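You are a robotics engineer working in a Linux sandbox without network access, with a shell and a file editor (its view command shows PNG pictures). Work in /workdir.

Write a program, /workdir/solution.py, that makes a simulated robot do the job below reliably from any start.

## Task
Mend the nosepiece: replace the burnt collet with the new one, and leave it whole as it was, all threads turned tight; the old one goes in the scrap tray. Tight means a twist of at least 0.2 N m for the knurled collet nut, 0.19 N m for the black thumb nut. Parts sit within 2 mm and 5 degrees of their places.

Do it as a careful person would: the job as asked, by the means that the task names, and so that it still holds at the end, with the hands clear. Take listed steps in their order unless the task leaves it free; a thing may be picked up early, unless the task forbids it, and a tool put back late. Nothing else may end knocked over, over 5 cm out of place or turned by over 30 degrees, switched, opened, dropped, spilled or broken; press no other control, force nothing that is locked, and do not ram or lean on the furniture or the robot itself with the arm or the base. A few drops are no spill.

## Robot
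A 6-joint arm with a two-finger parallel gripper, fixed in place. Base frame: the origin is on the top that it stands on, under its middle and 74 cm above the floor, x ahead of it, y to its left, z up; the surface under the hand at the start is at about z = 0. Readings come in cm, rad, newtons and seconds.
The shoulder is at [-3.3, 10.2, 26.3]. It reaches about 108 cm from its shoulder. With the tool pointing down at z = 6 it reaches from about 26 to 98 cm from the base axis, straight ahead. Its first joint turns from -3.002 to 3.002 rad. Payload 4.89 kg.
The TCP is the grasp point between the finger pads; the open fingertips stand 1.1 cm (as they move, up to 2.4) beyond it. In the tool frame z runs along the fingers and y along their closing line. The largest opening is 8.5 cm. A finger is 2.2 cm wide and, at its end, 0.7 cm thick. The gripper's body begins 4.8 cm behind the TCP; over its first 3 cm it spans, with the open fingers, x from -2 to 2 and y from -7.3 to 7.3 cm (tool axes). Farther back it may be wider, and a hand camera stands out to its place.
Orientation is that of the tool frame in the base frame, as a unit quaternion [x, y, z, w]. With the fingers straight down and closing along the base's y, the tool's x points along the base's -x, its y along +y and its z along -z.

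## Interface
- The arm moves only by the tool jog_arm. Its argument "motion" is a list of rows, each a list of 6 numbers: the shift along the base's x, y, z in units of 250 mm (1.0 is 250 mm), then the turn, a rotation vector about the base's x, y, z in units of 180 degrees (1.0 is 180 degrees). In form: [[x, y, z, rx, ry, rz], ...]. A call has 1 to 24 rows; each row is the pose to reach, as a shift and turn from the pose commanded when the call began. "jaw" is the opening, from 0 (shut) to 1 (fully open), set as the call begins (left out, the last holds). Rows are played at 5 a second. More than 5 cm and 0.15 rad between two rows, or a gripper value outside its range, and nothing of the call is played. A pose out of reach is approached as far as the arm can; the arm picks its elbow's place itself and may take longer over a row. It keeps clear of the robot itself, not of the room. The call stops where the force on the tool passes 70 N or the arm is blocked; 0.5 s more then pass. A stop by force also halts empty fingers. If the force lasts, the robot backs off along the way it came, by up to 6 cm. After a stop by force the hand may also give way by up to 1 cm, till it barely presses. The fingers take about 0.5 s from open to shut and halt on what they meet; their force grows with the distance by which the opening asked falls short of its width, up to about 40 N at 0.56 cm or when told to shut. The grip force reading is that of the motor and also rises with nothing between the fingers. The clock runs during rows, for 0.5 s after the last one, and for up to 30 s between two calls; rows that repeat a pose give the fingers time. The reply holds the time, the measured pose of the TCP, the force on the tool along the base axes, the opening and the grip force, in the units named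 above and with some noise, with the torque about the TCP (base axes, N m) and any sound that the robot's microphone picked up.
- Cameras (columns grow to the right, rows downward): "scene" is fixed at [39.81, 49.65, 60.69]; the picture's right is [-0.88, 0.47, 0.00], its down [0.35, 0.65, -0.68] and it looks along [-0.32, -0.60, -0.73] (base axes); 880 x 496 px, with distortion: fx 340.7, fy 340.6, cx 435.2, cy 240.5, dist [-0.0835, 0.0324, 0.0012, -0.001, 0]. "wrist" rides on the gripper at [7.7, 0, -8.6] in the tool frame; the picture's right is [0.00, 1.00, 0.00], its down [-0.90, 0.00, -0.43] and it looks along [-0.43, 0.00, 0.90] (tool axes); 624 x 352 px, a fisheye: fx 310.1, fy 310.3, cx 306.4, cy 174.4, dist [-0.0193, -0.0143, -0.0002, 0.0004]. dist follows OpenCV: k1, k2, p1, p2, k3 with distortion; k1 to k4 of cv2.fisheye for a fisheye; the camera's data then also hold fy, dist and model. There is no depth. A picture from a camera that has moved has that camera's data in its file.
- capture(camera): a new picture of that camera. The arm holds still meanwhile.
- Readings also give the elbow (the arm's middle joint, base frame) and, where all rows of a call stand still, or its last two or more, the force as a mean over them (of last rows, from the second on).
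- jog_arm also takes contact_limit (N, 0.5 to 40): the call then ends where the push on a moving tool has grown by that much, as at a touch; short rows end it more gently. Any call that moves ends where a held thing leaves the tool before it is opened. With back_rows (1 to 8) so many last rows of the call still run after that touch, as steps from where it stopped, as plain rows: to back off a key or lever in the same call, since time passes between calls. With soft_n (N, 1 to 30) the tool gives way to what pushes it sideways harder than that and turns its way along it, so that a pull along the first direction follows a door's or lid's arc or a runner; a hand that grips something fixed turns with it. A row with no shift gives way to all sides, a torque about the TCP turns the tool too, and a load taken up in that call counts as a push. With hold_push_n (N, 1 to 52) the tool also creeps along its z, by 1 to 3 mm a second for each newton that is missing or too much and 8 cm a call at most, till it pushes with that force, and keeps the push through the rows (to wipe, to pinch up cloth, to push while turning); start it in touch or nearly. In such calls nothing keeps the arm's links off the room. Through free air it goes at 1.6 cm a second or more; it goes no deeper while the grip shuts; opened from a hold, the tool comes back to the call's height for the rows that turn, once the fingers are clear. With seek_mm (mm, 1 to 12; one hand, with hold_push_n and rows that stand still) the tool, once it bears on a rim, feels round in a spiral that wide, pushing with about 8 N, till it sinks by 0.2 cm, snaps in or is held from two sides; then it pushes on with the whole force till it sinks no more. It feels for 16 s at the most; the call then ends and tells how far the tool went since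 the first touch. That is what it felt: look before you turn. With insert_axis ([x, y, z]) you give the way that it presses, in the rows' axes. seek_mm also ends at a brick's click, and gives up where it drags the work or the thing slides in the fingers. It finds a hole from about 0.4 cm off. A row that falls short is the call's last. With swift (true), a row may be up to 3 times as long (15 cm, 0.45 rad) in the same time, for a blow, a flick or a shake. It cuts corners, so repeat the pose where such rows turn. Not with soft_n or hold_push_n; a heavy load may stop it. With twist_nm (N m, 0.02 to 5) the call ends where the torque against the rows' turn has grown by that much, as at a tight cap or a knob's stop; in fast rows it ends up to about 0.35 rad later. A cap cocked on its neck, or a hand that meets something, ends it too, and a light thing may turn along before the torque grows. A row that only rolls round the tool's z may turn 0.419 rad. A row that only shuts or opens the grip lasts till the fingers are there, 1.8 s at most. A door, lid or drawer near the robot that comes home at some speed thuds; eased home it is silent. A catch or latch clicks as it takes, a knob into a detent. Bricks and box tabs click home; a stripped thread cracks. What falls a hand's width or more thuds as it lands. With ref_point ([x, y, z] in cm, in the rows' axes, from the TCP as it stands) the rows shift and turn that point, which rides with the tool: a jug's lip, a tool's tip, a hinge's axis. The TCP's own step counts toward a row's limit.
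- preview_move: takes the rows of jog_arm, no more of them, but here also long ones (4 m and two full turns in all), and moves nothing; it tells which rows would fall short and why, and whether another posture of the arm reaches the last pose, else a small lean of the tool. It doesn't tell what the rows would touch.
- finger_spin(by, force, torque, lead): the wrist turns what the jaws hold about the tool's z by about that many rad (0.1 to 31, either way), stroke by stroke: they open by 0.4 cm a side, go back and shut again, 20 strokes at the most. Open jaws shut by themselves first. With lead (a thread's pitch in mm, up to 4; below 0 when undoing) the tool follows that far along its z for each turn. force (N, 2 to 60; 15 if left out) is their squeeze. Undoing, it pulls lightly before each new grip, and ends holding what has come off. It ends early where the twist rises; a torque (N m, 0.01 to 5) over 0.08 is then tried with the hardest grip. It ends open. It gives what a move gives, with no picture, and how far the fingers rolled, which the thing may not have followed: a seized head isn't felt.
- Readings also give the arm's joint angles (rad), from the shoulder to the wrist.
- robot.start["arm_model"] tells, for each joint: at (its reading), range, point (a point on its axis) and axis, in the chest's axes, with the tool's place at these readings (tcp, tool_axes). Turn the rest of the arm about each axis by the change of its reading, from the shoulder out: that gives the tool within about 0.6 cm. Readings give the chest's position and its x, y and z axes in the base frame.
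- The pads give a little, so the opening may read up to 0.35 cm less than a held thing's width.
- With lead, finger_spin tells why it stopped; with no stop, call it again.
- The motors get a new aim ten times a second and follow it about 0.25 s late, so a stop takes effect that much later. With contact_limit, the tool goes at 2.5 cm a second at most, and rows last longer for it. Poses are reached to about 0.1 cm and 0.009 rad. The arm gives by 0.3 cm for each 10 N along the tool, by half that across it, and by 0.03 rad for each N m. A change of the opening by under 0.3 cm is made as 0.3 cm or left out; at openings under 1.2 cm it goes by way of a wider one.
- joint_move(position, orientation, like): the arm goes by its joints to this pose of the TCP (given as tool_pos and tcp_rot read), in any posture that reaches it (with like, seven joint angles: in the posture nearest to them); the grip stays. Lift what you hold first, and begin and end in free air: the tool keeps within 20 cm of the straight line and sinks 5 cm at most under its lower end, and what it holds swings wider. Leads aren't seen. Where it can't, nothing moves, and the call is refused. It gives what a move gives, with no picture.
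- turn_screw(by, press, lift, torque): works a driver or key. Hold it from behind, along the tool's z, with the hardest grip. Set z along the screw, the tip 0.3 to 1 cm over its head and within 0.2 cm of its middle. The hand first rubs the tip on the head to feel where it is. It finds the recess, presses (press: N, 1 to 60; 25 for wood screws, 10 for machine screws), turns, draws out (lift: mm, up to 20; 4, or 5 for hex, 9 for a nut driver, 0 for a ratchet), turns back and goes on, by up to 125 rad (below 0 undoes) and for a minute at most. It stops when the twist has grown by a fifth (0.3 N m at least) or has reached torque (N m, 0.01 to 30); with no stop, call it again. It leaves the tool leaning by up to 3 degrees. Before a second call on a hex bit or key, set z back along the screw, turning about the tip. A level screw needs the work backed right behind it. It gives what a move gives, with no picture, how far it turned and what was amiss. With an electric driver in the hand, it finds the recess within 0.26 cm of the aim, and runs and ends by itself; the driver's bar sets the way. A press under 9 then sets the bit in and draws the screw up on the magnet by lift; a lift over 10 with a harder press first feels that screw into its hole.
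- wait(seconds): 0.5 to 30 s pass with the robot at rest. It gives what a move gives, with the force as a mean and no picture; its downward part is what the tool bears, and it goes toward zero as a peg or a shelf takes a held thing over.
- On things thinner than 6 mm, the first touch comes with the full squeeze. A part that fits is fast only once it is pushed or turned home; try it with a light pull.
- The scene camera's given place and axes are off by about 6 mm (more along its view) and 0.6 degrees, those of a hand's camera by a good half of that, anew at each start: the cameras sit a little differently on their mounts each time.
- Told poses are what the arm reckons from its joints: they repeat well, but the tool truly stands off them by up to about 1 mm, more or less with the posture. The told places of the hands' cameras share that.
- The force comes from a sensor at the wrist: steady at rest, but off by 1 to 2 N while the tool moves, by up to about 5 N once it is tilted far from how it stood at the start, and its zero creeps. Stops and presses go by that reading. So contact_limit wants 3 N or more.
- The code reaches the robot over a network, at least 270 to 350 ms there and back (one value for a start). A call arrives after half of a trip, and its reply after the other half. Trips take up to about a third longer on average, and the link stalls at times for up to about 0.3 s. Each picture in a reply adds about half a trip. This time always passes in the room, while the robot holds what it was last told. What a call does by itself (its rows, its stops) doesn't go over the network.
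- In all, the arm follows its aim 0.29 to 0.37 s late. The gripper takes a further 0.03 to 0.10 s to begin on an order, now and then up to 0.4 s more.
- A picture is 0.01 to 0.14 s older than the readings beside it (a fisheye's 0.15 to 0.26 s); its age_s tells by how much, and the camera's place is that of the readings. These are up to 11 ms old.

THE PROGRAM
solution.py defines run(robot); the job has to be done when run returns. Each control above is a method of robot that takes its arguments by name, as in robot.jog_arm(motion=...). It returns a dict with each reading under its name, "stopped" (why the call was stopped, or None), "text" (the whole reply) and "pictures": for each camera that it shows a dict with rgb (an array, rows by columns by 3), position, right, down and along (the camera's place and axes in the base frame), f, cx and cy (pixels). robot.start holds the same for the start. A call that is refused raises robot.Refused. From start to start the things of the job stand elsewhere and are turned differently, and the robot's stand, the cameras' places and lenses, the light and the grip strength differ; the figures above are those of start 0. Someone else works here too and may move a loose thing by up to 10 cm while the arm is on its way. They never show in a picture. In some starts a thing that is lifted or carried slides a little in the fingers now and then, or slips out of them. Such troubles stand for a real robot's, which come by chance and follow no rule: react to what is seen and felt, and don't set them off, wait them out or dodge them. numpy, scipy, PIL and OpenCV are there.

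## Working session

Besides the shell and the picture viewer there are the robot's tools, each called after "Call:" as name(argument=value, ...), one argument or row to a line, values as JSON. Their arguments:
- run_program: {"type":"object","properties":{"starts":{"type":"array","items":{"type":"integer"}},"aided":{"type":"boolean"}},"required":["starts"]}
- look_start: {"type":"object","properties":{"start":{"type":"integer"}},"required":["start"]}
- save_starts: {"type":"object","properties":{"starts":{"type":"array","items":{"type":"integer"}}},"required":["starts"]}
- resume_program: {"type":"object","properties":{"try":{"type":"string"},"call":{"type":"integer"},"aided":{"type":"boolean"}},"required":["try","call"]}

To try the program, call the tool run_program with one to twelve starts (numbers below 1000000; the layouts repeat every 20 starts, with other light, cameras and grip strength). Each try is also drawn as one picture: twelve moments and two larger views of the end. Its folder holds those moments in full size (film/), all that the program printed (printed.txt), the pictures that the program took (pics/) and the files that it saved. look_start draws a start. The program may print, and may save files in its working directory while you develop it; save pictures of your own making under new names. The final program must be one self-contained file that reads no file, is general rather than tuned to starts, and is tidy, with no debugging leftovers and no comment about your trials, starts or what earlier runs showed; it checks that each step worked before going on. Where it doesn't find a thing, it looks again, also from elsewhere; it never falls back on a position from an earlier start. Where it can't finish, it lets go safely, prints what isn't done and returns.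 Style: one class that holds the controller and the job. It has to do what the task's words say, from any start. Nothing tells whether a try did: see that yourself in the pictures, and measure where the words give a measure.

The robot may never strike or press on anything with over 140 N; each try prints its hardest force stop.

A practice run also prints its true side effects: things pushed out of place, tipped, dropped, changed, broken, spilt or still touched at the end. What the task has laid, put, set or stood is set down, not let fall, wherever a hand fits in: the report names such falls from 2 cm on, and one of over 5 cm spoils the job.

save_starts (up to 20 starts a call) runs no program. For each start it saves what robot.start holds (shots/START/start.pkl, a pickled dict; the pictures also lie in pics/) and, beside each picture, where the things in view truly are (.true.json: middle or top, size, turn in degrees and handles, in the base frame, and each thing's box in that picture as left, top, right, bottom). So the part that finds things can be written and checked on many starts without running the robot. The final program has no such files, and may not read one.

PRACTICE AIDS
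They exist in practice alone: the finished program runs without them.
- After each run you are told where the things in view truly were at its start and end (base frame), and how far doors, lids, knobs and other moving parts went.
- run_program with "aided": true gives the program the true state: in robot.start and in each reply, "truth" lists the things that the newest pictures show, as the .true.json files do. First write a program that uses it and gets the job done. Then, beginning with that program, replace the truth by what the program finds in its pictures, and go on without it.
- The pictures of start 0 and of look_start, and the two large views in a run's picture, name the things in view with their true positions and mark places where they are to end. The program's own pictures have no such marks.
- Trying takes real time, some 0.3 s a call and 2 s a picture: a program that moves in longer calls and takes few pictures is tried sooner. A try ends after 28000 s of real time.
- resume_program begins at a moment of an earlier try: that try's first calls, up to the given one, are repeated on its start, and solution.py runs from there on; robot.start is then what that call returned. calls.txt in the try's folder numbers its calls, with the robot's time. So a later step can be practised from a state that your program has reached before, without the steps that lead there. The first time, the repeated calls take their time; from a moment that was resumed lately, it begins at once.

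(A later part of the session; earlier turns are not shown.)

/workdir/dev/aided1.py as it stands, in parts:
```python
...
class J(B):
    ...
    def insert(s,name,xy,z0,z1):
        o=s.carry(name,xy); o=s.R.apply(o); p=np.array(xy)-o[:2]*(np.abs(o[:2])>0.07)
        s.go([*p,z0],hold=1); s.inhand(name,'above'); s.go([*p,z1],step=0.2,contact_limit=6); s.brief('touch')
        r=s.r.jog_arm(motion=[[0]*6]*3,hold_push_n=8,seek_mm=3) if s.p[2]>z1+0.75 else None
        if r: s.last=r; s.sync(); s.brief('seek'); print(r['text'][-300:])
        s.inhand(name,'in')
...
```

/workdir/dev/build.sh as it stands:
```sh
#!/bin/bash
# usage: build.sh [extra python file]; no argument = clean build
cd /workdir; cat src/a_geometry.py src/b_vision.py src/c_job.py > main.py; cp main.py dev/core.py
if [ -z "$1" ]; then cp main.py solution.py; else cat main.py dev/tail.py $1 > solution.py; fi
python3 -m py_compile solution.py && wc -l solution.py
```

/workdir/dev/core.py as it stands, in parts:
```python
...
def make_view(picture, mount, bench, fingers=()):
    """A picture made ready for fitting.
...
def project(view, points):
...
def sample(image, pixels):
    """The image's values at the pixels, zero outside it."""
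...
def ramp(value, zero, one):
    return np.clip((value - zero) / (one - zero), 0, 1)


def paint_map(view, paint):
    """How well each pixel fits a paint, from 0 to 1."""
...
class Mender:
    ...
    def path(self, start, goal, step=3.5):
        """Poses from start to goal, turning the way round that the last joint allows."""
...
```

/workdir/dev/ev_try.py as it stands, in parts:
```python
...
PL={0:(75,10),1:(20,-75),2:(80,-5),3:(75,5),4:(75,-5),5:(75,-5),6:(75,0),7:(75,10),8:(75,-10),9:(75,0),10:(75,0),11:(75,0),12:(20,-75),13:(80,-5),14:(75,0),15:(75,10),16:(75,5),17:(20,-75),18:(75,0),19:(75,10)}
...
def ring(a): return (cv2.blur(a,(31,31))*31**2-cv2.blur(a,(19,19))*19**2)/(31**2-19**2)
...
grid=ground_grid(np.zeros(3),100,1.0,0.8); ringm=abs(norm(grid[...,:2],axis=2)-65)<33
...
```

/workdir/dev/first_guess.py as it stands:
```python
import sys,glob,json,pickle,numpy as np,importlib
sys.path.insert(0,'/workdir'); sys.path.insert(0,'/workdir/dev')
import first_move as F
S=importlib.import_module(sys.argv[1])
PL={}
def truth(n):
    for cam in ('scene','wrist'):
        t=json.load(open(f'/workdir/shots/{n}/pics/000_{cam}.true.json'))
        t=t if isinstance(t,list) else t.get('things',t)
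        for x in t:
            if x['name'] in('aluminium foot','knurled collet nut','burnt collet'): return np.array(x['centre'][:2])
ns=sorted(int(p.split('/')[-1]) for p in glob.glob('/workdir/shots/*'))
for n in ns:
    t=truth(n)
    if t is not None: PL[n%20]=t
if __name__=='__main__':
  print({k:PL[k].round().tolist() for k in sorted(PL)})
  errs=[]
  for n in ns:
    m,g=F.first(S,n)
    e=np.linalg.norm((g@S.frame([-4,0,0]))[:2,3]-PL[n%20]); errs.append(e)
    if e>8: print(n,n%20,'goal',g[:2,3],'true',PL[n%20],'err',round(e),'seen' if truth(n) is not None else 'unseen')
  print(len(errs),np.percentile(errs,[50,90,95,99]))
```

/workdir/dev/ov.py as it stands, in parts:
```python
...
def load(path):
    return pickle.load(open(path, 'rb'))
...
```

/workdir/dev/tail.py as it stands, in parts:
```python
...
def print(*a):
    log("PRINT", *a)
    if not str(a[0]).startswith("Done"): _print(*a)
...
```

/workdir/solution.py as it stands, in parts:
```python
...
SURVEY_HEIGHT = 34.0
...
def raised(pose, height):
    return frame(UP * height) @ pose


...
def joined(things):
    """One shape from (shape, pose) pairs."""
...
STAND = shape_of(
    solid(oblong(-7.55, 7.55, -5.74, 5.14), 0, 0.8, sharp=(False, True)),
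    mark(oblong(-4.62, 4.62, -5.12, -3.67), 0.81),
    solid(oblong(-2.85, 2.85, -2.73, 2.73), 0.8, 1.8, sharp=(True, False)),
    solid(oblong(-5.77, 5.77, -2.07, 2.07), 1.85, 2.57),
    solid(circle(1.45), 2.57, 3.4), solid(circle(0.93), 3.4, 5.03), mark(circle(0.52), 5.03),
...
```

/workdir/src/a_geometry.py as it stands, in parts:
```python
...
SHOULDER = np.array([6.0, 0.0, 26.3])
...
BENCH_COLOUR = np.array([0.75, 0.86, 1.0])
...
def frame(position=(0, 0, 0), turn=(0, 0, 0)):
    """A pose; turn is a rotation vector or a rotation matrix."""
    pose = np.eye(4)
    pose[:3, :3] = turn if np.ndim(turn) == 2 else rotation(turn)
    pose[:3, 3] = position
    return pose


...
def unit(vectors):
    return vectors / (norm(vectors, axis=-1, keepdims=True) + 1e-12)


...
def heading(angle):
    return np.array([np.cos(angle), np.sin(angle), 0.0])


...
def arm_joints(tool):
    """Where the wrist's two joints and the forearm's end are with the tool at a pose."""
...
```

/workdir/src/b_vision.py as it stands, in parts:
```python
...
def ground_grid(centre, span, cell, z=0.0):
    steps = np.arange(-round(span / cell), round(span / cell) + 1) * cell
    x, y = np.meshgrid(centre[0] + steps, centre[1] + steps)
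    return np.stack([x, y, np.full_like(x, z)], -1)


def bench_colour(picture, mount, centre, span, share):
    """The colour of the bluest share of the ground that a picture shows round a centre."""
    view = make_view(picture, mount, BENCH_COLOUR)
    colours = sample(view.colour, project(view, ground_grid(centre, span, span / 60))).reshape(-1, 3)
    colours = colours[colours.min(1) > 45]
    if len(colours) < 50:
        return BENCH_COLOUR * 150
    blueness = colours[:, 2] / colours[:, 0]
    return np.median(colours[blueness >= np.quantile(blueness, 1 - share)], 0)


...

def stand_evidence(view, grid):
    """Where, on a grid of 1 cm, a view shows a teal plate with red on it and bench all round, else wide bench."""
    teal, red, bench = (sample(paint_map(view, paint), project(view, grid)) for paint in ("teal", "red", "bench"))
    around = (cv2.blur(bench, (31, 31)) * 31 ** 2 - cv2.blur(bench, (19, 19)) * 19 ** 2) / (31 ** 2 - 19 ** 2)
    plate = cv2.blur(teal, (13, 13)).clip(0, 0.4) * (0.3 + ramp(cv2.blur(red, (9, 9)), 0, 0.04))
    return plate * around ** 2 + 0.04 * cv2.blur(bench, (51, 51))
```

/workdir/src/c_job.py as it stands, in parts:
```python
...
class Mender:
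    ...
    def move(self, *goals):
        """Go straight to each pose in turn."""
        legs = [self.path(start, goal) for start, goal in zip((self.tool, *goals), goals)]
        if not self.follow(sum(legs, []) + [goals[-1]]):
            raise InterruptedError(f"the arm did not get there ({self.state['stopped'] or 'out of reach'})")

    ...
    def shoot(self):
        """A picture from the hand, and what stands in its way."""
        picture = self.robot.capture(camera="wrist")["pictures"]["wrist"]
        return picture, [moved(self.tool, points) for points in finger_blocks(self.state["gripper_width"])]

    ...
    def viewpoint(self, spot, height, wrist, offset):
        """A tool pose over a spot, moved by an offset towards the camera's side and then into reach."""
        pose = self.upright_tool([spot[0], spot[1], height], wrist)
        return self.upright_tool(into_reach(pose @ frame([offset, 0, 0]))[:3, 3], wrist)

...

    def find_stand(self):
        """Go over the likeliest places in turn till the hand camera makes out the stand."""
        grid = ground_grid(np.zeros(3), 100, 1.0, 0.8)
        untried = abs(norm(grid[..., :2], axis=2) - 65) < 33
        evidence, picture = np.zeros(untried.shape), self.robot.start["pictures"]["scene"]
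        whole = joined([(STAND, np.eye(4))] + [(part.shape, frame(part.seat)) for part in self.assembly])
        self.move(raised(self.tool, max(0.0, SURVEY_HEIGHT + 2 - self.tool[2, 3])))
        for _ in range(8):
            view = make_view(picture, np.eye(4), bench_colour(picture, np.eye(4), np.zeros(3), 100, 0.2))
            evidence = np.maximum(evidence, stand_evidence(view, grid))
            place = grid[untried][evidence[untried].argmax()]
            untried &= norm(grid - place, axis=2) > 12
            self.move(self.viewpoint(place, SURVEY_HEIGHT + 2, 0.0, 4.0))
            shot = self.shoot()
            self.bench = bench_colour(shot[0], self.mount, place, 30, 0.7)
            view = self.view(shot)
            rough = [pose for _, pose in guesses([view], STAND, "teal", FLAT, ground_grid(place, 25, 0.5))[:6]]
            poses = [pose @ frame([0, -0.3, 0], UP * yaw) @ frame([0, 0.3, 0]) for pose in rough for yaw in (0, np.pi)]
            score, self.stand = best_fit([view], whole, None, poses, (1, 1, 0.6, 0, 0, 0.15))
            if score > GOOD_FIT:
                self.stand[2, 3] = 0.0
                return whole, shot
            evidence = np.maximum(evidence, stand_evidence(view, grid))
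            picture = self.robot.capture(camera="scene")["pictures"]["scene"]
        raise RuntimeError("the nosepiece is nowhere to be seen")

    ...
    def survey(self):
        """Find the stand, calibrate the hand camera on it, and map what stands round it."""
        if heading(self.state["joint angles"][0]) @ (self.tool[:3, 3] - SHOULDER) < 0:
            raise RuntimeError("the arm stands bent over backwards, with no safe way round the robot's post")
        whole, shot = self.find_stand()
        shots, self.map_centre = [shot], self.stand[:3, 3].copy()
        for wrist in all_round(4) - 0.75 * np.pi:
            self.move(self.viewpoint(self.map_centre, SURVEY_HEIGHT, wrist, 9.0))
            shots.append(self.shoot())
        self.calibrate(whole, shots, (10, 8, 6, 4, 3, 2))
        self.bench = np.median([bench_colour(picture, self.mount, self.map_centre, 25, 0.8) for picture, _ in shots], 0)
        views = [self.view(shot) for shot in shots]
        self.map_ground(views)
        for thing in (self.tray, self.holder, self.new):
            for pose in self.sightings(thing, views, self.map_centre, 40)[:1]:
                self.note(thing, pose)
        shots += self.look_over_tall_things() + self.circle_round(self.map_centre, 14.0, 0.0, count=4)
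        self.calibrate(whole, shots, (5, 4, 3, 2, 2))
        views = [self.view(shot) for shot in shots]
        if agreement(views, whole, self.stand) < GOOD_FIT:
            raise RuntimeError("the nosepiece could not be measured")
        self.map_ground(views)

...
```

```bash
cd /workdir && cat > dev/ev_cache.py <<'EOF'
import sys,os,glob,pickle,numpy as np
sys.path.insert(0,'/workdir'); sys.path.insert(0,'/workdir/dev')
from ev_try import *
def gap(st,eye,points):
    tool=frame(st["tool_pos"], Rotation.from_quat(st["tcp_rot"]).as_matrix())
    left=13.8*heading(st['joint angles'][0]+np.pi/2); e=np.array(st['elbow'])
    J=np.array([SHOULDER,SHOULDER+left,e+left,*arm_joints(tool)])-eye
    along=(unit(points-eye)@J.T).clip(0)
    return np.sqrt(((J**2).sum(1)-along**2).min(-1)).astype(np.float32)
C=pickle.load(open('/tmp/evc.pkl','rb')) if os.path.exists('/tmp/evc.pkl') else {}
for n in sorted(int(p.split('/')[-1]) for p in glob.glob('/workdir/shots/*') if glob.glob(p+'/start.pkl')):
    if n in C: continue
    st=pickle.load(open(f'/workdir/shots/{n}/start.pkl','rb')); p=st['pictures']['scene']
    v=make_view(p,np.eye(4),BENCH_COLOUR); px=project(v,grid)
    C[n]=dict(col=sample(v.colour,px),seen=sample(v.clear,px),gap=gap(st,np.array(p['position']),grid),hand=np.array(st['tool_pos']),back=heading(st['joint angles'][0])@(np.array(st['tool_pos'])-SHOULDER)<0)
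pickle.dump(C,open('/tmp/evc.pkl','wb'))
EOF
python3 dev/ev_cache.py; cat > dev/ev2.py <<'EOF'
import sys,pickle,numpy as np
sys.path.insert(0,'/workdir'); sys.path.insert(0,'/workdir/dev')
from ev_try import *
C=pickle.load(open('/tmp/evc.pkl','rb'))
def bcol(c,mask,share):
    col=c['col'][mask]; col=col[col.min(1)>45]
    if len(col)<50: return BENCH_COLOUR*150
    b=col[:,2]/col[:,0]; return np.median(col[b>=np.quantile(b,1-share)],0)
def paints(c,b):
    v=SimpleNamespace(colour=(c['col']+1e-3)*np.float32(BENCH_COLOUR/b),paints={},clear=c['seen'])
    return [paint_map(v,p) for p in('teal','red','bench')]
def evid(c,b,free,k=0.0):
    teal,red,bench=(p*free for p in paints(c,b))
    around=ring(bench)/(ring(c['seen']*free)*k+1-k)
    plate=cv2.blur(teal,(13,13)).clip(0,0.4)*(0.3+ramp(cv2.blur(red,(9,9)),0,0.04))
    return plate*around**2+0.04*cv2.blur(bench,(51,51))
def test(name,f):
    r=[]
    for n,c in C.items():
        if c['back']: continue
        d=norm(grid[...,:2]-PL[n%20],axis=2); e=f(c)*ringm
        r.append((n,d.flat[e.argmax()],e[d<45].max()/(1e-6+e[d>50].max())))
    r=np.array(r); print(name,len(r),'bad',[(int(a),int(b)) for a,b in r[r[:,1]>15][:,:2]],'margin',[(int(a),round(float(b),2)) for a,_,b in r[np.argsort(r[:,2])[:5]]])
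ALL=np.ones(ringm.shape,bool)
if __name__=='__main__':
    test('old',lambda c:evid(c,bcol(c,ALL,0.2),1.0))
    for R in (10,13):
      for k in (0,0.6):
        test(f'colour mask {R} k{k}',lambda c:evid(c,bcol(c,c['gap']>R,0.2),1.0,k))
        test(f'both mask {R} k{k}',lambda c:evid(c,bcol(c,c['gap']>R,0.2),ramp(c['gap'],R-6,R).astype(np.float32),k))
    test('multi',lambda c:np.max([evid(c,bcol(c,ALL,s),1.0) for s in(0.2,0.7)],0))
EOF
time python3 dev/ev2.py
```

```text
old 237 bad [(112, 109), (304, 33), (321, 30), (332, 133), (1012, 100), (1021, 136), (2121, 32), (2132, 105), (2193, 98), (2221, 156), (2252, 93)] margin [(332, 0.0), (1021, 0.0), (1012, 0.0), (112, 0.0), (2132, 0.03)]
colour mask 10 k0 237 bad [(321, 30), (2193, 98), (2252, 21)] margin [(2193, 0.47), (232, 1.02), (2112, 1.06), (77, 1.09), (2252, 1.25)]
both mask 10 k0 237 bad [(321, 30), (2193, 37), (2252, 21)] margin [(77, 1.09), (2193, 1.1), (2241, 1.34), (2021, 1.39), (137, 1.43)]
colour mask 10 k0.6 237 bad [(321, 31), (2193, 98), (2252, 21)] margin [(2193, 0.47), (232, 1.02), (2112, 1.06), (2252, 1.25), (77, 1.43)]
both mask 10 k0.6 237 bad [(321, 31), (2193, 37), (2252, 21)] margin [(2193, 1.1), (77, 1.43), (2112, 1.55), (2021, 1.57), (372, 1.61)]
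colour mask 13 k0 237 bad [(19, 33), (232, 62), (2193, 98)] margin [(2193, 0.47), (232, 0.98), (2112, 1.03), (77, 1.1), (2241, 1.34)]
both mask 13 k0 237 bad [(19, 33), (304, 37), (2193, 37)] margin [(77, 1.1), (2193, 1.16), (304, 1.29), (2241, 1.34), (2021, 1.38)]
colour mask 13 k0.6 237 bad [(19, 33), (232, 62), (2193, 98)] margin [(2193, 0.47), (232, 0.98), (2112, 1.03), (77, 1.44), (2197, 1.54)]
both mask 13 k0.6 237 bad [(19, 33), (2193, 37)] margin [(2193, 1.16), (304, 1.3), (77, 1.44), (2021, 1.57), (52, 1.6)]
multi 237 bad [(52, 22), (77, 21), (112, 21), (137, 21), (232, 22), (261, 21), (272, 21), (310, 21), (352, 21), (372, 67), (1021, 21), (2001, 20), (2021, 168), (2037, 21), (2041, 20), (2081, 22), (2092, 21), (2112, 21), (2157, 21), (2181, 20), (2193, 103), (2241, 63), (2252, 130)] margin [(372, 0.63), (2193, 0.65), (2021, 0.74), (2252, 0.77), (2241, 0.84)]
real	1m1.295s
user	0m58.399s
sys	0m3.059s
```

```bash
cd /workdir && cat > dev/ev3.py <<'EOF'
from ev2 import *
ims=[]
for n in map(int,sys.argv[1:]):
    c=C[n]; st=pickle.load(open(f'/workdir/shots/{n}/start.pkl','rb')); p=st['pictures']['scene']
    free=ramp(c['gap'],4,10).astype(np.float32); b=bcol(c,c['gap']>10,0.2); e=evid(c,b,free,0.6)*ringm
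    t,r,be=paints(c,b)
    a=p['rgb'][...,::-1].copy(); cv2.putText(a,f'{n} {b.round()} {e.max():.3f}',(5,30),0,1,(0,255,255),2)
    tiles=[c['col'][::-1,:,::-1]*(0.5+0.5*free[::-1,:,None]),np.dstack([be,t,r])[::-1]*255*free[::-1,:,None],np.dstack([e/e.max()*255]*3)[::-1]]
    ims.append(np.hstack([cv2.resize(a,(480,270))]+[cv2.resize(x.clip(0,255).astype(np.uint8),(270,270)) for x in tiles]))
cv2.imwrite('/workdir/viz/g3.png',np.vstack(ims))
EOF
cd dev && python3 ev3.py 2193 77 2112 2021 2252
```

```text
(no output)
```

View /workdir/viz/g3.png

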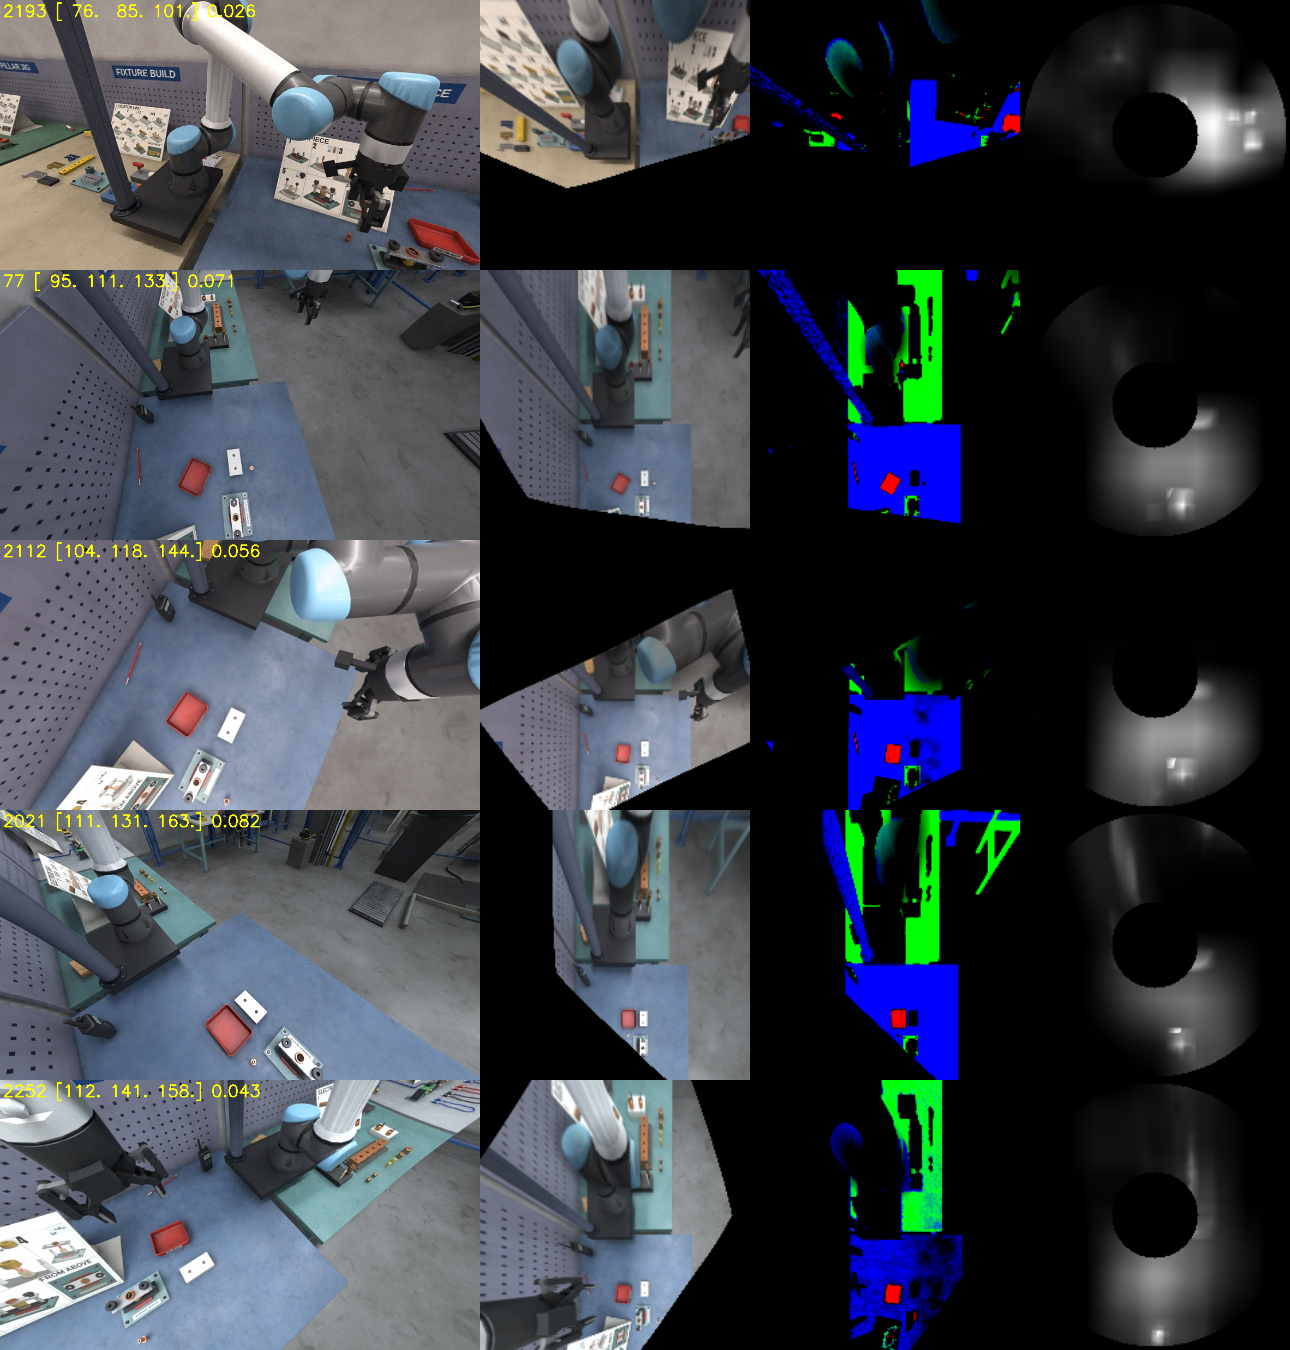

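```bash
cd /workdir && sed -i 's/left=13.8\*heading(st\[.joint angles.\]\[0\]+np.pi\/2); e=np.array(st\[.elbow.\])/left=17*heading(st["joint angles"][0]+np.pi\/2); e=np.array(st["elbow"])/' dev/ev_cache.py && grep -n "left=" dev/ev_cache.py && rm /tmp/evc.pkl && python3 dev/ev_cache.py && cat > dev/ev4.py <<'EOF'
from ev2 import *
def ev4(c,b,free,k,g):
    teal,red,bench=(p*free for p in paints(c,b))
    around=ring(bench)/(ring(c['seen']*free)*k+1-k)
    plate=cv2.blur(teal,(13,13)).clip(0,0.4)*(0.3+ramp(cv2.blur(red,(9,9)),0,0.04))
    wide=cv2.blur(bench,(51,51))
    return plate*around**2+0.04*wide if g is None else (plate*around**2+g)*wide
def test(name,f):
    r=[]
    for n,c in C.items():
        if c['back']: continue
        d=norm(grid[...,:2]-PL[n%20],axis=2); e=f(c)*ringm
        off=(grid[...,1]>-15)|(grid[...,0]<-15)|(grid[...,0]>50) if n%20 in(1,12,17) else (grid[...,0]<25)|(abs(grid[...,1]-PL[n%20][1])>45)
        r.append((n,d.flat[e.argmax()],e[~off].max()/(1e-6+e[off].max())))
    r=np.array(r); print(name,len(r),'bad',[(int(a),int(b)) for a,b in r[r[:,1]>15][:,:2]],'margin',[(int(a),round(float(b),2)) for a,_,b in r[np.argsort(r[:,2])[:4]]])
if __name__=='__main__':
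  for R in (9,11):
    for g in (None,0.02):
      for soft in (0,1):
        test(f'R{R} g{g} soft{soft}',lambda c:ev4(c,bcol(c,(c['gap']>R),0.2),(ramp(c['gap'],R-6,R) if soft else c['gap']>R).astype(np.float32),0.6,g))
EOF
cd dev && python3 ev4.py
```

```text
6:    left=17*heading(st["joint angles"][0]+np.pi/2); e=np.array(st["elbow"])
R9 gNone soft0 237 bad [(0, 206), (321, 31), (2193, 37), (2252, 21)] margin [(0, 0.0), (2193, 1.1), (2252, 1.15), (77, 1.41)]
R9 gNone soft1 237 bad [(321, 31), (2193, 37), (2252, 21)] margin [(2252, 1.01), (2193, 1.1), (2112, 1.27), (77, 1.41)]
R9 g0.02 soft0 237 bad [(0, 206), (321, 30), (2193, 37), (2252, 21)] margin [(0, 0.0), (2193, 1.2), (2252, 1.28), (77, 1.45)]
R9 g0.02 soft1 237 bad [(321, 30), (2193, 37), (2252, 21)] margin [(2193, 1.2), (2252, 1.28), (77, 1.45), (2112, 1.61)]
R11 gNone soft0 237 bad [(0, 206), (304, 39), (321, 31), (2193, 37)] margin [(0, 0.0), (2193, 1.19), (137, 1.43), (77, 1.46)]
R11 gNone soft1 237 bad [(321, 31), (2193, 37)] margin [(2193, 1.1), (77, 1.46), (52, 1.62), (2021, 1.67)]
R11 g0.02 soft0 237 bad [(0, 206), (304, 39), (2193, 37)] margin [(0, 0.0), (2193, 1.33), (77, 1.49), (304, 1.57)]
R11 g0.02 soft1 237 bad [(2193, 37)] margin [(2193, 1.21), (77, 1.49), (52, 1.82), (137, 1.9)]
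```

Call:
save_starts(
  starts=[3000,3001,3002,3003,3004,3005,3006,3007,3008,3009,3010,3011,3012,3013,3014,3015,3016,3017,3018,3019],
)

```text
shots/3000: start.pkl, pics/000_scene.true.json, pics/000_wrist.true.json
shots/3001: start.pkl, pics/000_scene.true.json, pics/000_wrist.true.json
shots/3002: start.pkl, pics/000_scene.true.json, pics/000_wrist.true.json
shots/3003: start.pkl, pics/000_scene.true.json, pics/000_wrist.true.json
shots/3004: start.pkl, pics/000_scene.true.json, pics/000_wrist.true.json
shots/3005: start.pkl, pics/000_scene.true.json, pics/000_wrist.true.json
shots/3006: start.pkl, pics/000_scene.true.json, pics/000_wrist.true.json
shots/3007: start.pkl, pics/000_scene.true.json, pics/000_wrist.true.json
shots/3008: start.pkl, pics/000_scene.true.json, pics/000_wrist.true.json
shots/3009: start.pkl, pics/000_scene.true.json, pics/000_wrist.true.json
shots/3010: start.pkl, pics/000_scene.true.json, pics/000_wrist.true.json
shots/3011: start.pkl, pics/000_scene.true.json, pics/000_wrist.true.json
shots/3012: start.pkl, pics/000_scene.true.json, pics/000_wrist.true.json
shots/3013: start.pkl, pics/000_scene.true.json, pics/000_wrist.true.json
shots/3014: start.pkl, pics/000_scene.true.json, pics/000_wrist.true.json
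shots/3015: start.pkl, pics/000_scene.true.json, pics/000_wrist.true.json
shots/3016: start.pkl, pics/000_scene.true.json, pics/000_wrist.true.json
shots/3017: start.pkl, pics/000_scene.true.json, pics/000_wrist.true.json
shots/3018: start.pkl, pics/000_scene.true.json, pics/000_wrist.true.json
shots/3019: start.pkl, pics/000_scene.true.json, pics/000_wrist.true.json
```

Call:
save_starts(
  starts=[3021,3022,3032,3033,3037,3041,3042,3052,3053,3057,3061,3062,3072,3073,3077,3081,3082,3092,3093,3097],
)

```text
shots/3021: start.pkl, pics/000_scene.true.json, pics/000_wrist.true.json
shots/3022: start.pkl, pics/000_scene.true.json, pics/000_wrist.true.json
shots/3032: start.pkl, pics/000_scene.true.json, pics/000_wrist.true.json
shots/3033: start.pkl, pics/000_scene.true.json, pics/000_wrist.true.json
shots/3037: start.pkl, pics/000_scene.true.json, pics/000_wrist.true.json
shots/3041: start.pkl, pics/000_scene.true.json, pics/000_wrist.true.json
shots/3042: start.pkl, pics/000_scene.true.json, pics/000_wrist.true.json
shots/3052: start.pkl, pics/000_scene.true.json, pics/000_wrist.true.json
shots/3053: start.pkl, pics/000_scene.true.json, pics/000_wrist.true.json
shots/3057: start.pkl, pics/000_scene.true.json, pics/000_wrist.true.json
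shots/3061: start.pkl, pics/000_scene.true.json, pics/000_wrist.true.json
shots/3062: start.pkl, pics/000_scene.true.json, pics/000_wrist.true.json
shots/3072: start.pkl, pics/000_scene.true.json, pics/000_wrist.true.json
shots/3073: start.pkl, pics/000_scene.true.json, pics/000_wrist.true.json
shots/3077: start.pkl, pics/000_scene.true.json, pics/000_wrist.true.json
shots/3081: start.pkl, pics/000_scene.true.json, pics/000_wrist.true.json
shots/3082: start.pkl, pics/000_scene.true.json, pics/000_wrist.true.json
shots/3092: start.pkl, pics/000_scene.true.json, pics/000_wrist.true.json
shots/3093: start.pkl, pics/000_scene.true.json, pics/000_wrist.true.json
shots/3097: start.pkl, pics/000_scene.true.json, pics/000_wrist.true.json
```

```bash
cd /workdir && python3 - <<'EOF'
def rep(p,old,new):
    s=open(p).read(); assert s.count(old)==1,(p,old); open(p,'w').write(s.replace(old,new))
v='src/b_vision.py'; j='src/c_job.py'
rep(v,'''def bench_colour(picture, mount, centre, span, share):
    """The colour of the bluest share of the ground that a picture shows round a centre."""
    view = make_view(picture, mount, BENCH_COLOUR)
    colours = sample(view.colour, project(view, ground_grid(centre, span, span / 60))).reshape(-1, 3)
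''','''def bench_colour(picture, mount, points, share):
    """The colour of the bluest share of the points that a picture shows."""
    view = make_view(picture, mount, BENCH_COLOUR)
    colours = sample(view.colour, project(view, points)).reshape(-1, 3)
''')
s=open(v).read(); a=s.index('def stand_evidence'); b=s.index('\n\n\n',a) if '\n\n\n' in s[a:] else len(s)
rep(v,s[a:b],'''def stand_evidence(view, grid, weight):
    """Where, on a grid of 1 cm, a view shows a teal plate with red on it and bench all round, else wide bench."""
    def around(chart):
        return (cv2.blur(chart, (31, 31)) * 31 ** 2 - cv2.blur(chart, (19, 19)) * 19 ** 2) / (31 ** 2 - 19 ** 2)

    charts = [view.clear] + [paint_map(view, paint) for paint in ("teal", "red", "bench")]
    seen, teal, red, bench = (sample(chart, project(view, grid)) * weight for chart in charts)
    plate = cv2.blur(teal, (13, 13)).clip(0, 0.4) * (0.3 + ramp(cv2.blur(red, (9, 9)), 0, 0.04))
    return (plate * (around(bench) / (0.4 + 0.6 * around(seen))) ** 2 + 0.02) * cv2.blur(bench, (51, 51))''')
rep(j,'''    def find_stand(self):
''','''    def past_joints(self, picture, points):
        """How clear of the arm's joints the lines of sight to points run, from 0 to 1; their caps are blue too."""
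        left, eye = 17 * heading(self.state["joint angles"][0] + np.pi / 2), picture["position"]
        joints = np.array([SHOULDER, SHOULDER + left, self.state["elbow"] + left, *arm_joints(self.tool)]) - eye
        sights = unit(points - eye)[..., None, :]
        gaps = np.where((sights * joints).sum(-1) > 0, norm(np.cross(sights, joints), axis=-1), np.inf)
        return ramp(gaps.min(-1), 5, 11)

    def find_stand(self):
''')
rep(j,'''        evidence, picture = np.zeros(untried.shape), self.robot.start["pictures"]["scene"]
        whole = joined([(STAND, np.eye(4))] + [(part.shape, frame(part.seat)) for part in self.assembly])
        self.move(raised(self.tool, max(0.0, SURVEY_HEIGHT + 2 - self.tool[2, 3])))
        for _ in range(8):
            view = make_view(picture, np.eye(4), bench_colour(picture, np.eye(4), np.zeros(3), 100, 0.2))
            evidence = np.maximum(evidence, stand_evidence(view, grid))
            place = grid[untried][evidence[untried].argmax()]
            untried &= norm(grid - place, axis=2) > 12
            self.move(self.viewpoint(place, SURVEY_HEIGHT + 2, 0.0, 4.0))
            shot = self.shoot()
            self.bench = bench_colour(shot[0], self.mount, place, 30, 0.7)
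''','''        evidence = 0.004 * ramp(norm(grid - self.tool[:3, 3] * [1, 1, 0], axis=2), 100, 0)
        picture = self.robot.start["pictures"]["scene"]
        whole = joined([(STAND, np.eye(4))] + [(part.shape, frame(part.seat)) for part in self.assembly])
        for _ in range(8):
            weight = self.past_joints(picture, grid)
            view = make_view(picture, np.eye(4), bench_colour(picture, np.eye(4), grid[weight == 1][::2], 0.2))
            evidence = np.maximum(evidence, stand_evidence(view, grid, weight))
            place = grid[untried][evidence[untried].argmax()]
            untried &= norm(grid - place, axis=2) > 12
            with suppress(InterruptedError):
                self.move(raised(self.tool, max(0.0, SURVEY_HEIGHT + 2 - self.tool[2, 3])))
                self.move(self.viewpoint(place, SURVEY_HEIGHT + 2, 0.0, 4.0))
            shot = self.shoot()
            self.bench = bench_colour(shot[0], self.mount, ground_grid(place, 30, 0.5), 0.7)
''')
rep(j,'''            evidence = np.maximum(evidence, stand_evidence(view, grid))
            picture =''','''            evidence = np.maximum(evidence, stand_evidence(view, grid, self.past_joints(shot[0], grid)))
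            picture =''')
rep(j,'''        self.bench = np.median([bench_colour(picture, self.mount, self.map_centre, 25, 0.8) for picture, _ in shots], 0)
''','''        patch = ground_grid(self.map_centre, 25, 0.4)
        self.bench = np.median([bench_colour(picture, self.mount, patch, 0.8) for picture, _ in shots], 0)
''')
EOF
dev/build.sh; awk 'length>120' solution.py; sed -i "s#glob.glob('/workdir/shots/\*'))#glob.glob('/workdir/shots/*') if glob.glob(p+'/start.pkl'))#" dev/first_guess.py; time python3 dev/first_guess.py solution | tail -n +2; cat dev/x_survey.py; cat dev/tail.py | head -70
```

```text
1438 solution.py
112 12 goal [ 14.33 -61.01] true [ 20. -75.] err 12 seen
117 17 goal [ -1.35 -83.68] true [ 19.9 -75. ] err 23 seen
221 1 goal [-67.26 -40.99] true [ 20. -75.] err 93 seen
232 12 goal [ 15.28 -58.01] true [ 20. -75.] err 14 seen
304 4 goal [58.26 -5.57] true [75. -5.] err 13 seen
346 6 goal [59.13  0.01] true [75.  0.] err 12 seen
381 1 goal [ 19.96 -61.  ] true [ 20. -75.] err 10 seen
2021 1 goal [ 18.09 -60.  ] true [ 20. -75.] err 11 seen
2041 1 goal [ 16.2  -62.01] true [ 20. -75.] err 10 seen
2112 12 goal [ 14.35 -60.02] true [ 20. -75.] err 13 seen
2193 13 goal [40.06  7.69] true [80. -5.] err 38 seen
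3021 1 goal [ 19.03 -60.  ] true [ 20. -75.] err 11 seen
3081 1 goal [ 18.09 -60.  ] true [ 20. -75.] err 11 seen
3082 2 goal [67.   15.84] true [80. -5.] err 23 seen
283 [ 2.1   3.61  7.   22.95]
def run(robot):
    m = Dev(robot); m.survey()


# ================================================================ development only
import pickle, time, sys
np.set_printoptions(precision=2, suppress=True, linewidth=200)
NAMES = {"left thumb nut": "black thumb nut", "right thumb nut": "black thumb nut", "foot": "aluminium foot", "collet nut": "knurled collet nut",
         "burnt collet": "burnt collet", "new collet": "new collet", "scrap tray": "gun scrap", "collet holder": "white collet holder"}
LOG = open("log.txt", "w")
def log(*a):
    LOG.write(" ".join(str(x) for x in a) + "\n"); LOG.flush()
class Dev(Mender):
    n = 0; truth = []; calls = 0
    def shoot(self):
        r = self.robot.capture(camera="wrist"); self.truth = r.get("truth", []); self.n += 1
        shot = r["pictures"]["wrist"], [moved(self.tool, p) for p in finger_blocks(self.state["gripper_width"])]
        pickle.dump(dict(pic=shot[0], tool=self.tool, width=self.state["gripper_width"], truth=self.truth, mount=self.mount, bench=self.bench, stand=self.stand,
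                         held=self.held and self.held.name, grip=self.grip, who=[sys._getframe(i).f_code.co_name for i in range(1, 4)],
                         wrist=self.wrist, poses={t.name: t.pose for t in (*self.assembly, self.new, self.tray, self.holder)}), open("s%03d.pkl" % self.n, "wb"))
        return shot
    def say(self, *a): log("t%5.0f s%03d" % (self.state["clock"], self.n), *a)
    def versus(self, thing, pose):
        if pose is None: return "None"
        m = middle_of(thing.shape, pose); c = [t for t in self.truth if t["name"] == NAMES[thing.name]]
        own = "at %s tilt %.0f" % (moved(inv(self.stand), m), np.degrees(tilt_of(pose)))
        if not c: return own + " (no truth)"
        t = min(c, key=lambda t: norm(np.array(t.get("centre", t.get("top"))) - m))
        return own + " err %s true tilt %s" % (m - t.get("centre", t.get("top")), t.get("tilt"))
    def identify(self, thing, views, poses):
        t0 = time.time(); score, pose = super().identify(thing, views, poses)
        if score > 0.2 or sys._getframe(1).f_code.co_name == "inspect": self.say("  identify" if sys._getframe(1).f_code.co_name == "inspect" else "  sight", thing.name, "%.2f" % score, self.versus(thing, pose), "n%d %.1fs" % (len(poses), time.time() - t0))
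        return score, pose
    def still_there(self, thing):
        ok = super().still_there(thing); self.say("  still", thing.name, ok, self.versus(thing, thing.pose)); return ok
    def measure_slide(self):
        r = super().measure_slide()
        self.say("  slide", self.held.name, "%.2f" % r, self.versus(self.held, self.tool @ self.grip)); return r
    def feel(self, rise, limit, step=0.2):
        r = super().feel(rise, limit, step)
        if r: self.say("  felt", limit, "z %.2f" % self.tool[2, 3], "base %.2f" % (self.tool @ self.grip)[2, 3] if self.held else "", self.state["contact_force"])
        return r
    def comes_free(self):
        f = self.force; self.fs = []; r = super().comes_free(); self.say("  free?", r, "before %.1f pull %.1f rest %.1f z %.2f" % (f, self.fs[0], self.rest_force, self.tool[2, 3])); return r
    fs = []
    def shift(self, rise):
        super().shift(rise); self.fs.append(self.force)
    def tighten(self, nut):
        self.ts = []; r = super().tighten(nut); self.say("  tighten %.2f wrist %.2f z %.2f" % (r, self.wrist, self.tool[2, 3]), np.array(self.ts)); return r
    ts = []
    def roll(self, *a, **k):
        r = super().roll(*a, **k); self.ts.append(self.state["wrist_torque"][2]); return r
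    def plan_grasp(self, part):
        t0 = time.time(); tool, w = super().plan_grasp(part); g = inv(tool) @ part.pose
        self.say("  plan", part.name, "w", w, "z %.2f" % tool[2, 3], "slant %.0f" % np.degrees(angle_between(tool[:3, 2], -UP)), "pitch %.0f" % np.degrees(pitch_of(g)), g[:3, 3], "q6 %.2f" % self.wrist_at(tool),
                 "intr %.2f" % self.intrusion(self.terrain(0.15, part), tool, hand_points(w + 1.1), 0.1), "%.1fs" % (time.time() - t0)); return tool, w
    def gauge_grip(self, part):
        g = self.grip; super().gauge_grip(part); self.say("  gauge", g[:3, 3], "->", self.grip[:3, 3])
    def release(self):
        p = self.held; super().release(); self.say("  release", p.name, "at", moved(inv(self.stand), middle_of(p.shape, p.pose)), "tilt %.0f" % np.degrees(tilt_of(p.pose)))
    def settle(self, goal):
        super().settle(goal); e = inv(goal) @ self.tool; a = Rotation.from_matrix(e[:3, :3]).magnitude()
        if norm(e[:2, 3]) > 0.04 or a > 0.008: self.say("  settle left", e[:3, 3], "%.3f" % a)
    def jog(self, rows, **o):
        self.calls += 1; r = super().jog(rows, **o)
        if "out of reach" in self.state["text"]: self.say("  SHORT", self.tool[:3, 3], [l for l in self.state["text"].split("\n") if "out of reach" in l][0][:200])
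        if not r and not ("contact_limit" in o or "twist_nm" in o): self.say("  STOP", self.state["stopped"][:200], self.tool[:3, 3])
        return r
    def handle(self, part, finish):
        self.say("==", finish.__name__, part.name, "calls", self.calls); return super().handle(part, finish)
    def survey(self):
        t0 = time.time(); super().survey(); f = [t for t in self.truth if t["name"] == "aluminium foot"]
real	1m38.571s
user	1m25.958s
sys	0m11.994s
```

```bash
cd /workdir && python3 - <<'EOF'
p='dev/ev_cache.py'; s=open(p).read()
s=s.replace("return np.sqrt(((J**2).sum(1)-along**2).min(-1)).astype(np.float32)","return np.sqrt(np.where(along>0,(J**2).sum(1)-along**2,1e4).min(-1)).astype(np.float32)")
open(p,'w').write(s)
EOF
rm /tmp/evc.pkl; python3 dev/ev_cache.py; cat > dev/ev5.py <<'EOF'
from ev4 import *
for c in C.values(): c['back']=False
for ringed in (0,1):
  for share in (0.2,0.3,0.45):
    test(f'ring{ringed} share{share}',lambda c:ev4(c,bcol(c,(c['gap']>11)&(ringm|(not ringed)),share),ramp(c['gap'],5,11).astype(np.float32),0.6,0.02))
# quality of the colour estimate against the bench round the true place
for ringed in (0,1):
  for share in (0.2,0.3,0.45):
    r=[]
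    for n,c in C.items():
        d=norm(grid[...,:2]-PL[n%20],axis=2); m=(d<22)&(d>9)&(c['gap']>11)
        if (c['col'][m].min(1)>45).sum()<200: continue
        t=bcol(c,m,0.6); b=bcol(c,(c['gap']>11)&(ringm|(not ringed)),share)
        r.append((n,np.log(b[2]/b[0]*t[0]/t[2])))
    r=np.array(r); o=np.argsort(r[:,1]); print(ringed,share,np.percentile(r[:,1],[0,2,10,50,90,98,100]).round(2),r[o[:3],0],r[o[-3:],0])
EOF
cd dev; python3 ev5.py
```

```text
ring0 share0.2 283 bad [(117, 25), (221, 107), (2193, 37), (3082, 33)] margin [(221, 0.0), (3082, 1.08), (2193, 1.21), (77, 1.49)]
ring0 share0.3 283 bad [(11, 28), (19, 33), (117, 25), (177, 22), (200, 27), (215, 41), (221, 28), (231, 26), (247, 32), (264, 172), (275, 34), (304, 35), (310, 34), (321, 30), (371, 148), (386, 15), (426, 145), (432, 62), (2193, 28), (2252, 170), (3015, 40), (3082, 49)] margin [(264, 0.24), (2252, 0.33), (426, 0.57), (371, 0.69)]
ring0 share0.45 283 bad [(77, 21), (117, 25), (221, 28), (261, 21), (278, 23), (310, 21), (317, 21), (417, 21), (2037, 21), (2081, 21), (2092, 21), (2193, 28), (2241, 61), (2252, 51), (3012, 20), (3081, 22), (3082, 53)] margin [(2252, 0.98), (2241, 1.03), (3021, 1.11), (2037, 1.11)]
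ring1 share0.2 283 bad [(117, 25), (221, 107), (2193, 37), (3082, 32)] margin [(221, 0.0), (2193, 1.21), (3082, 1.36), (77, 1.54)]
ring1 share0.3 283 bad [(117, 25), (200, 27), (215, 41), (221, 27), (247, 31), (264, 20), (275, 24), (304, 36), (310, 35), (321, 30), (386, 31), (426, 37), (2193, 37), (2252, 22), (3015, 27), (3082, 49)] margin [(2193, 1.2), (77, 1.24), (304, 1.32), (426, 1.32)]
ring1 share0.45 283 bad [(19, 33), (77, 21), (112, 21), (117, 25), (221, 28), (231, 136), (261, 21), (264, 26), (275, 24), (278, 24), (317, 21), (331, 28), (371, 25), (386, 31), (417, 21), (2037, 21), (2092, 21), (2193, 28), (3012, 20), (3081, 21), (3082, 53)] margin [(231, 0.75), (221, 1.04), (2037, 1.12), (77, 1.14)]
0 0.2 [-0.12 -0.02 -0.01  0.02  0.06  0.08  0.16] [3082. 2082.   19.] [ 232. 2112.  221.]
0 0.3 [-0.19 -0.08 -0.04  0.01  0.04  0.06  0.08] [3082. 2053. 3042.] [ 232. 2112.  357.]
0 0.45 [-0.23 -0.2  -0.12 -0.03  0.01  0.04  0.06] [3042. 2033. 3082.] [3017.  357. 2012.]
1 0.2 [-0.08 -0.02  0.    0.03  0.06  0.08  0.16] [3082.   19. 3042.] [2112. 2012.  221.]
1 0.3 [-0.19 -0.06 -0.02  0.01  0.05  0.06  0.09] [3082. 2053. 3042.] [2112.  357. 2012.]
1 0.45 [-0.24 -0.19 -0.08 -0.01  0.02  0.04  0.07] [3042. 3082. 2033.] [2032. 2041. 2012.]
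```

```bash
cd /workdir/dev; cat > ev6.py <<'EOF'
from ev4 import *
r=[]
for n,c in C.items():
    d=norm(grid[...,:2]-PL[n%20],axis=2); m=(d<22)&(d>9)&(c['gap']>11)
    if (c['col'][m].min(1)>45).sum()<200: continue
    t=bcol(c,m,0.6); r.append((t[2]/t[0],t.min()))
print(np.percentile(r,[0,2,50,98,100],axis=0).round(2))
for n in (221,3082,117):
    c=C[n]; b=bcol(c,(c['gap']>11)&ringm,0.2); print(n,b,b[2]/b[0])
EOF
python3 ev6.py; sed -i "s/free=ramp(c\['gap'\],4,10).astype(np.float32); b=bcol(c,c\['gap'\]>10,0.2); e=evid(c,b,free,0.6)\*ringm/free=ramp(c['gap'],5,11).astype(np.float32); b=bcol(c,(c['gap']>11)\&ringm,0.2); e=ev4(c,b,free,0.6,0.02)*ringm/; s/from ev2 import/from ev4 import/" ev3.py; python3 ev3.py 221 3082 2012
```

```text
[[  1.13  62.31]
 [  1.15  80.08]
 [  1.36 103.12]
 [  1.59 143.1 ]
 [  1.68 159.79]]
221 [130.29593 174.6603  197.12238] 1.5128821
3082 [66.92833  78.29329  97.151886] 1.4515809
117 [132.31433 158.55437 202.15128] 1.5278109
```

View /workdir/viz/g3.png

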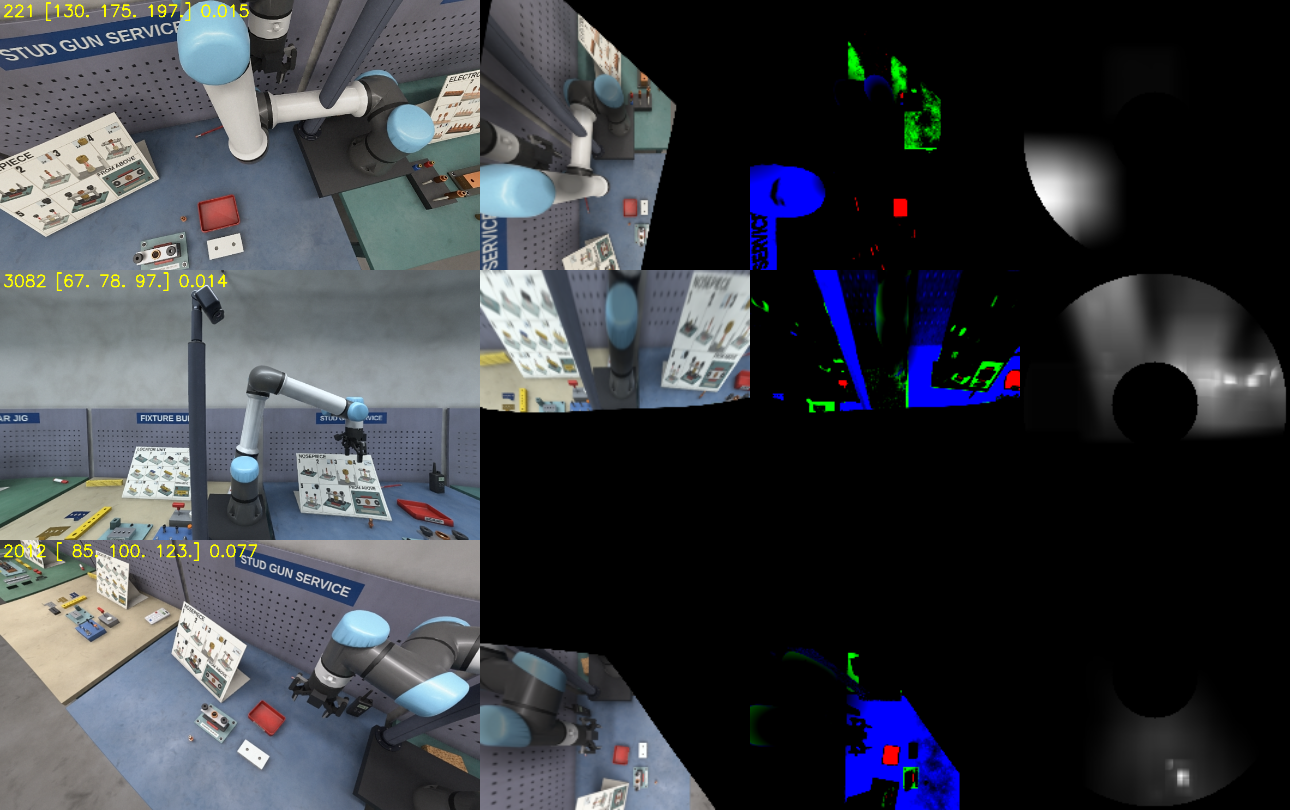

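```bash
cd /workdir/dev; cat > ev7.py <<'EOF'
from ev4 import *
for g,D in((0.02,1e5),(0.03,120),(0.025,150)):
    def f(c):
        prior=g*ramp(norm(grid[...,:2]-c['hand'][:2],axis=2),D,0)
        return np.maximum(0.15*prior,ev4(c,bcol(c,(c['gap']>11)&ringm,0.2),ramp(c['gap'],5,11).astype(np.float32),0.6,prior))
    test(f'{g} {D}',f)
EOF
python3 ev7.py
```

```text
0.02 100000.0 277 bad [(2193, 37), (3082, 32)] margin [(2193, 1.21), (3082, 1.36), (77, 1.54), (52, 1.85)]
0.03 120 277 bad [(2193, 37), (3082, 33)] margin [(77, 1.27), (2193, 1.61), (3082, 1.64), (2241, 1.66)]
0.025 150 277 bad [(2193, 37), (3082, 33)] margin [(77, 1.37), (2193, 1.44), (3082, 1.6), (52, 1.74)]
```

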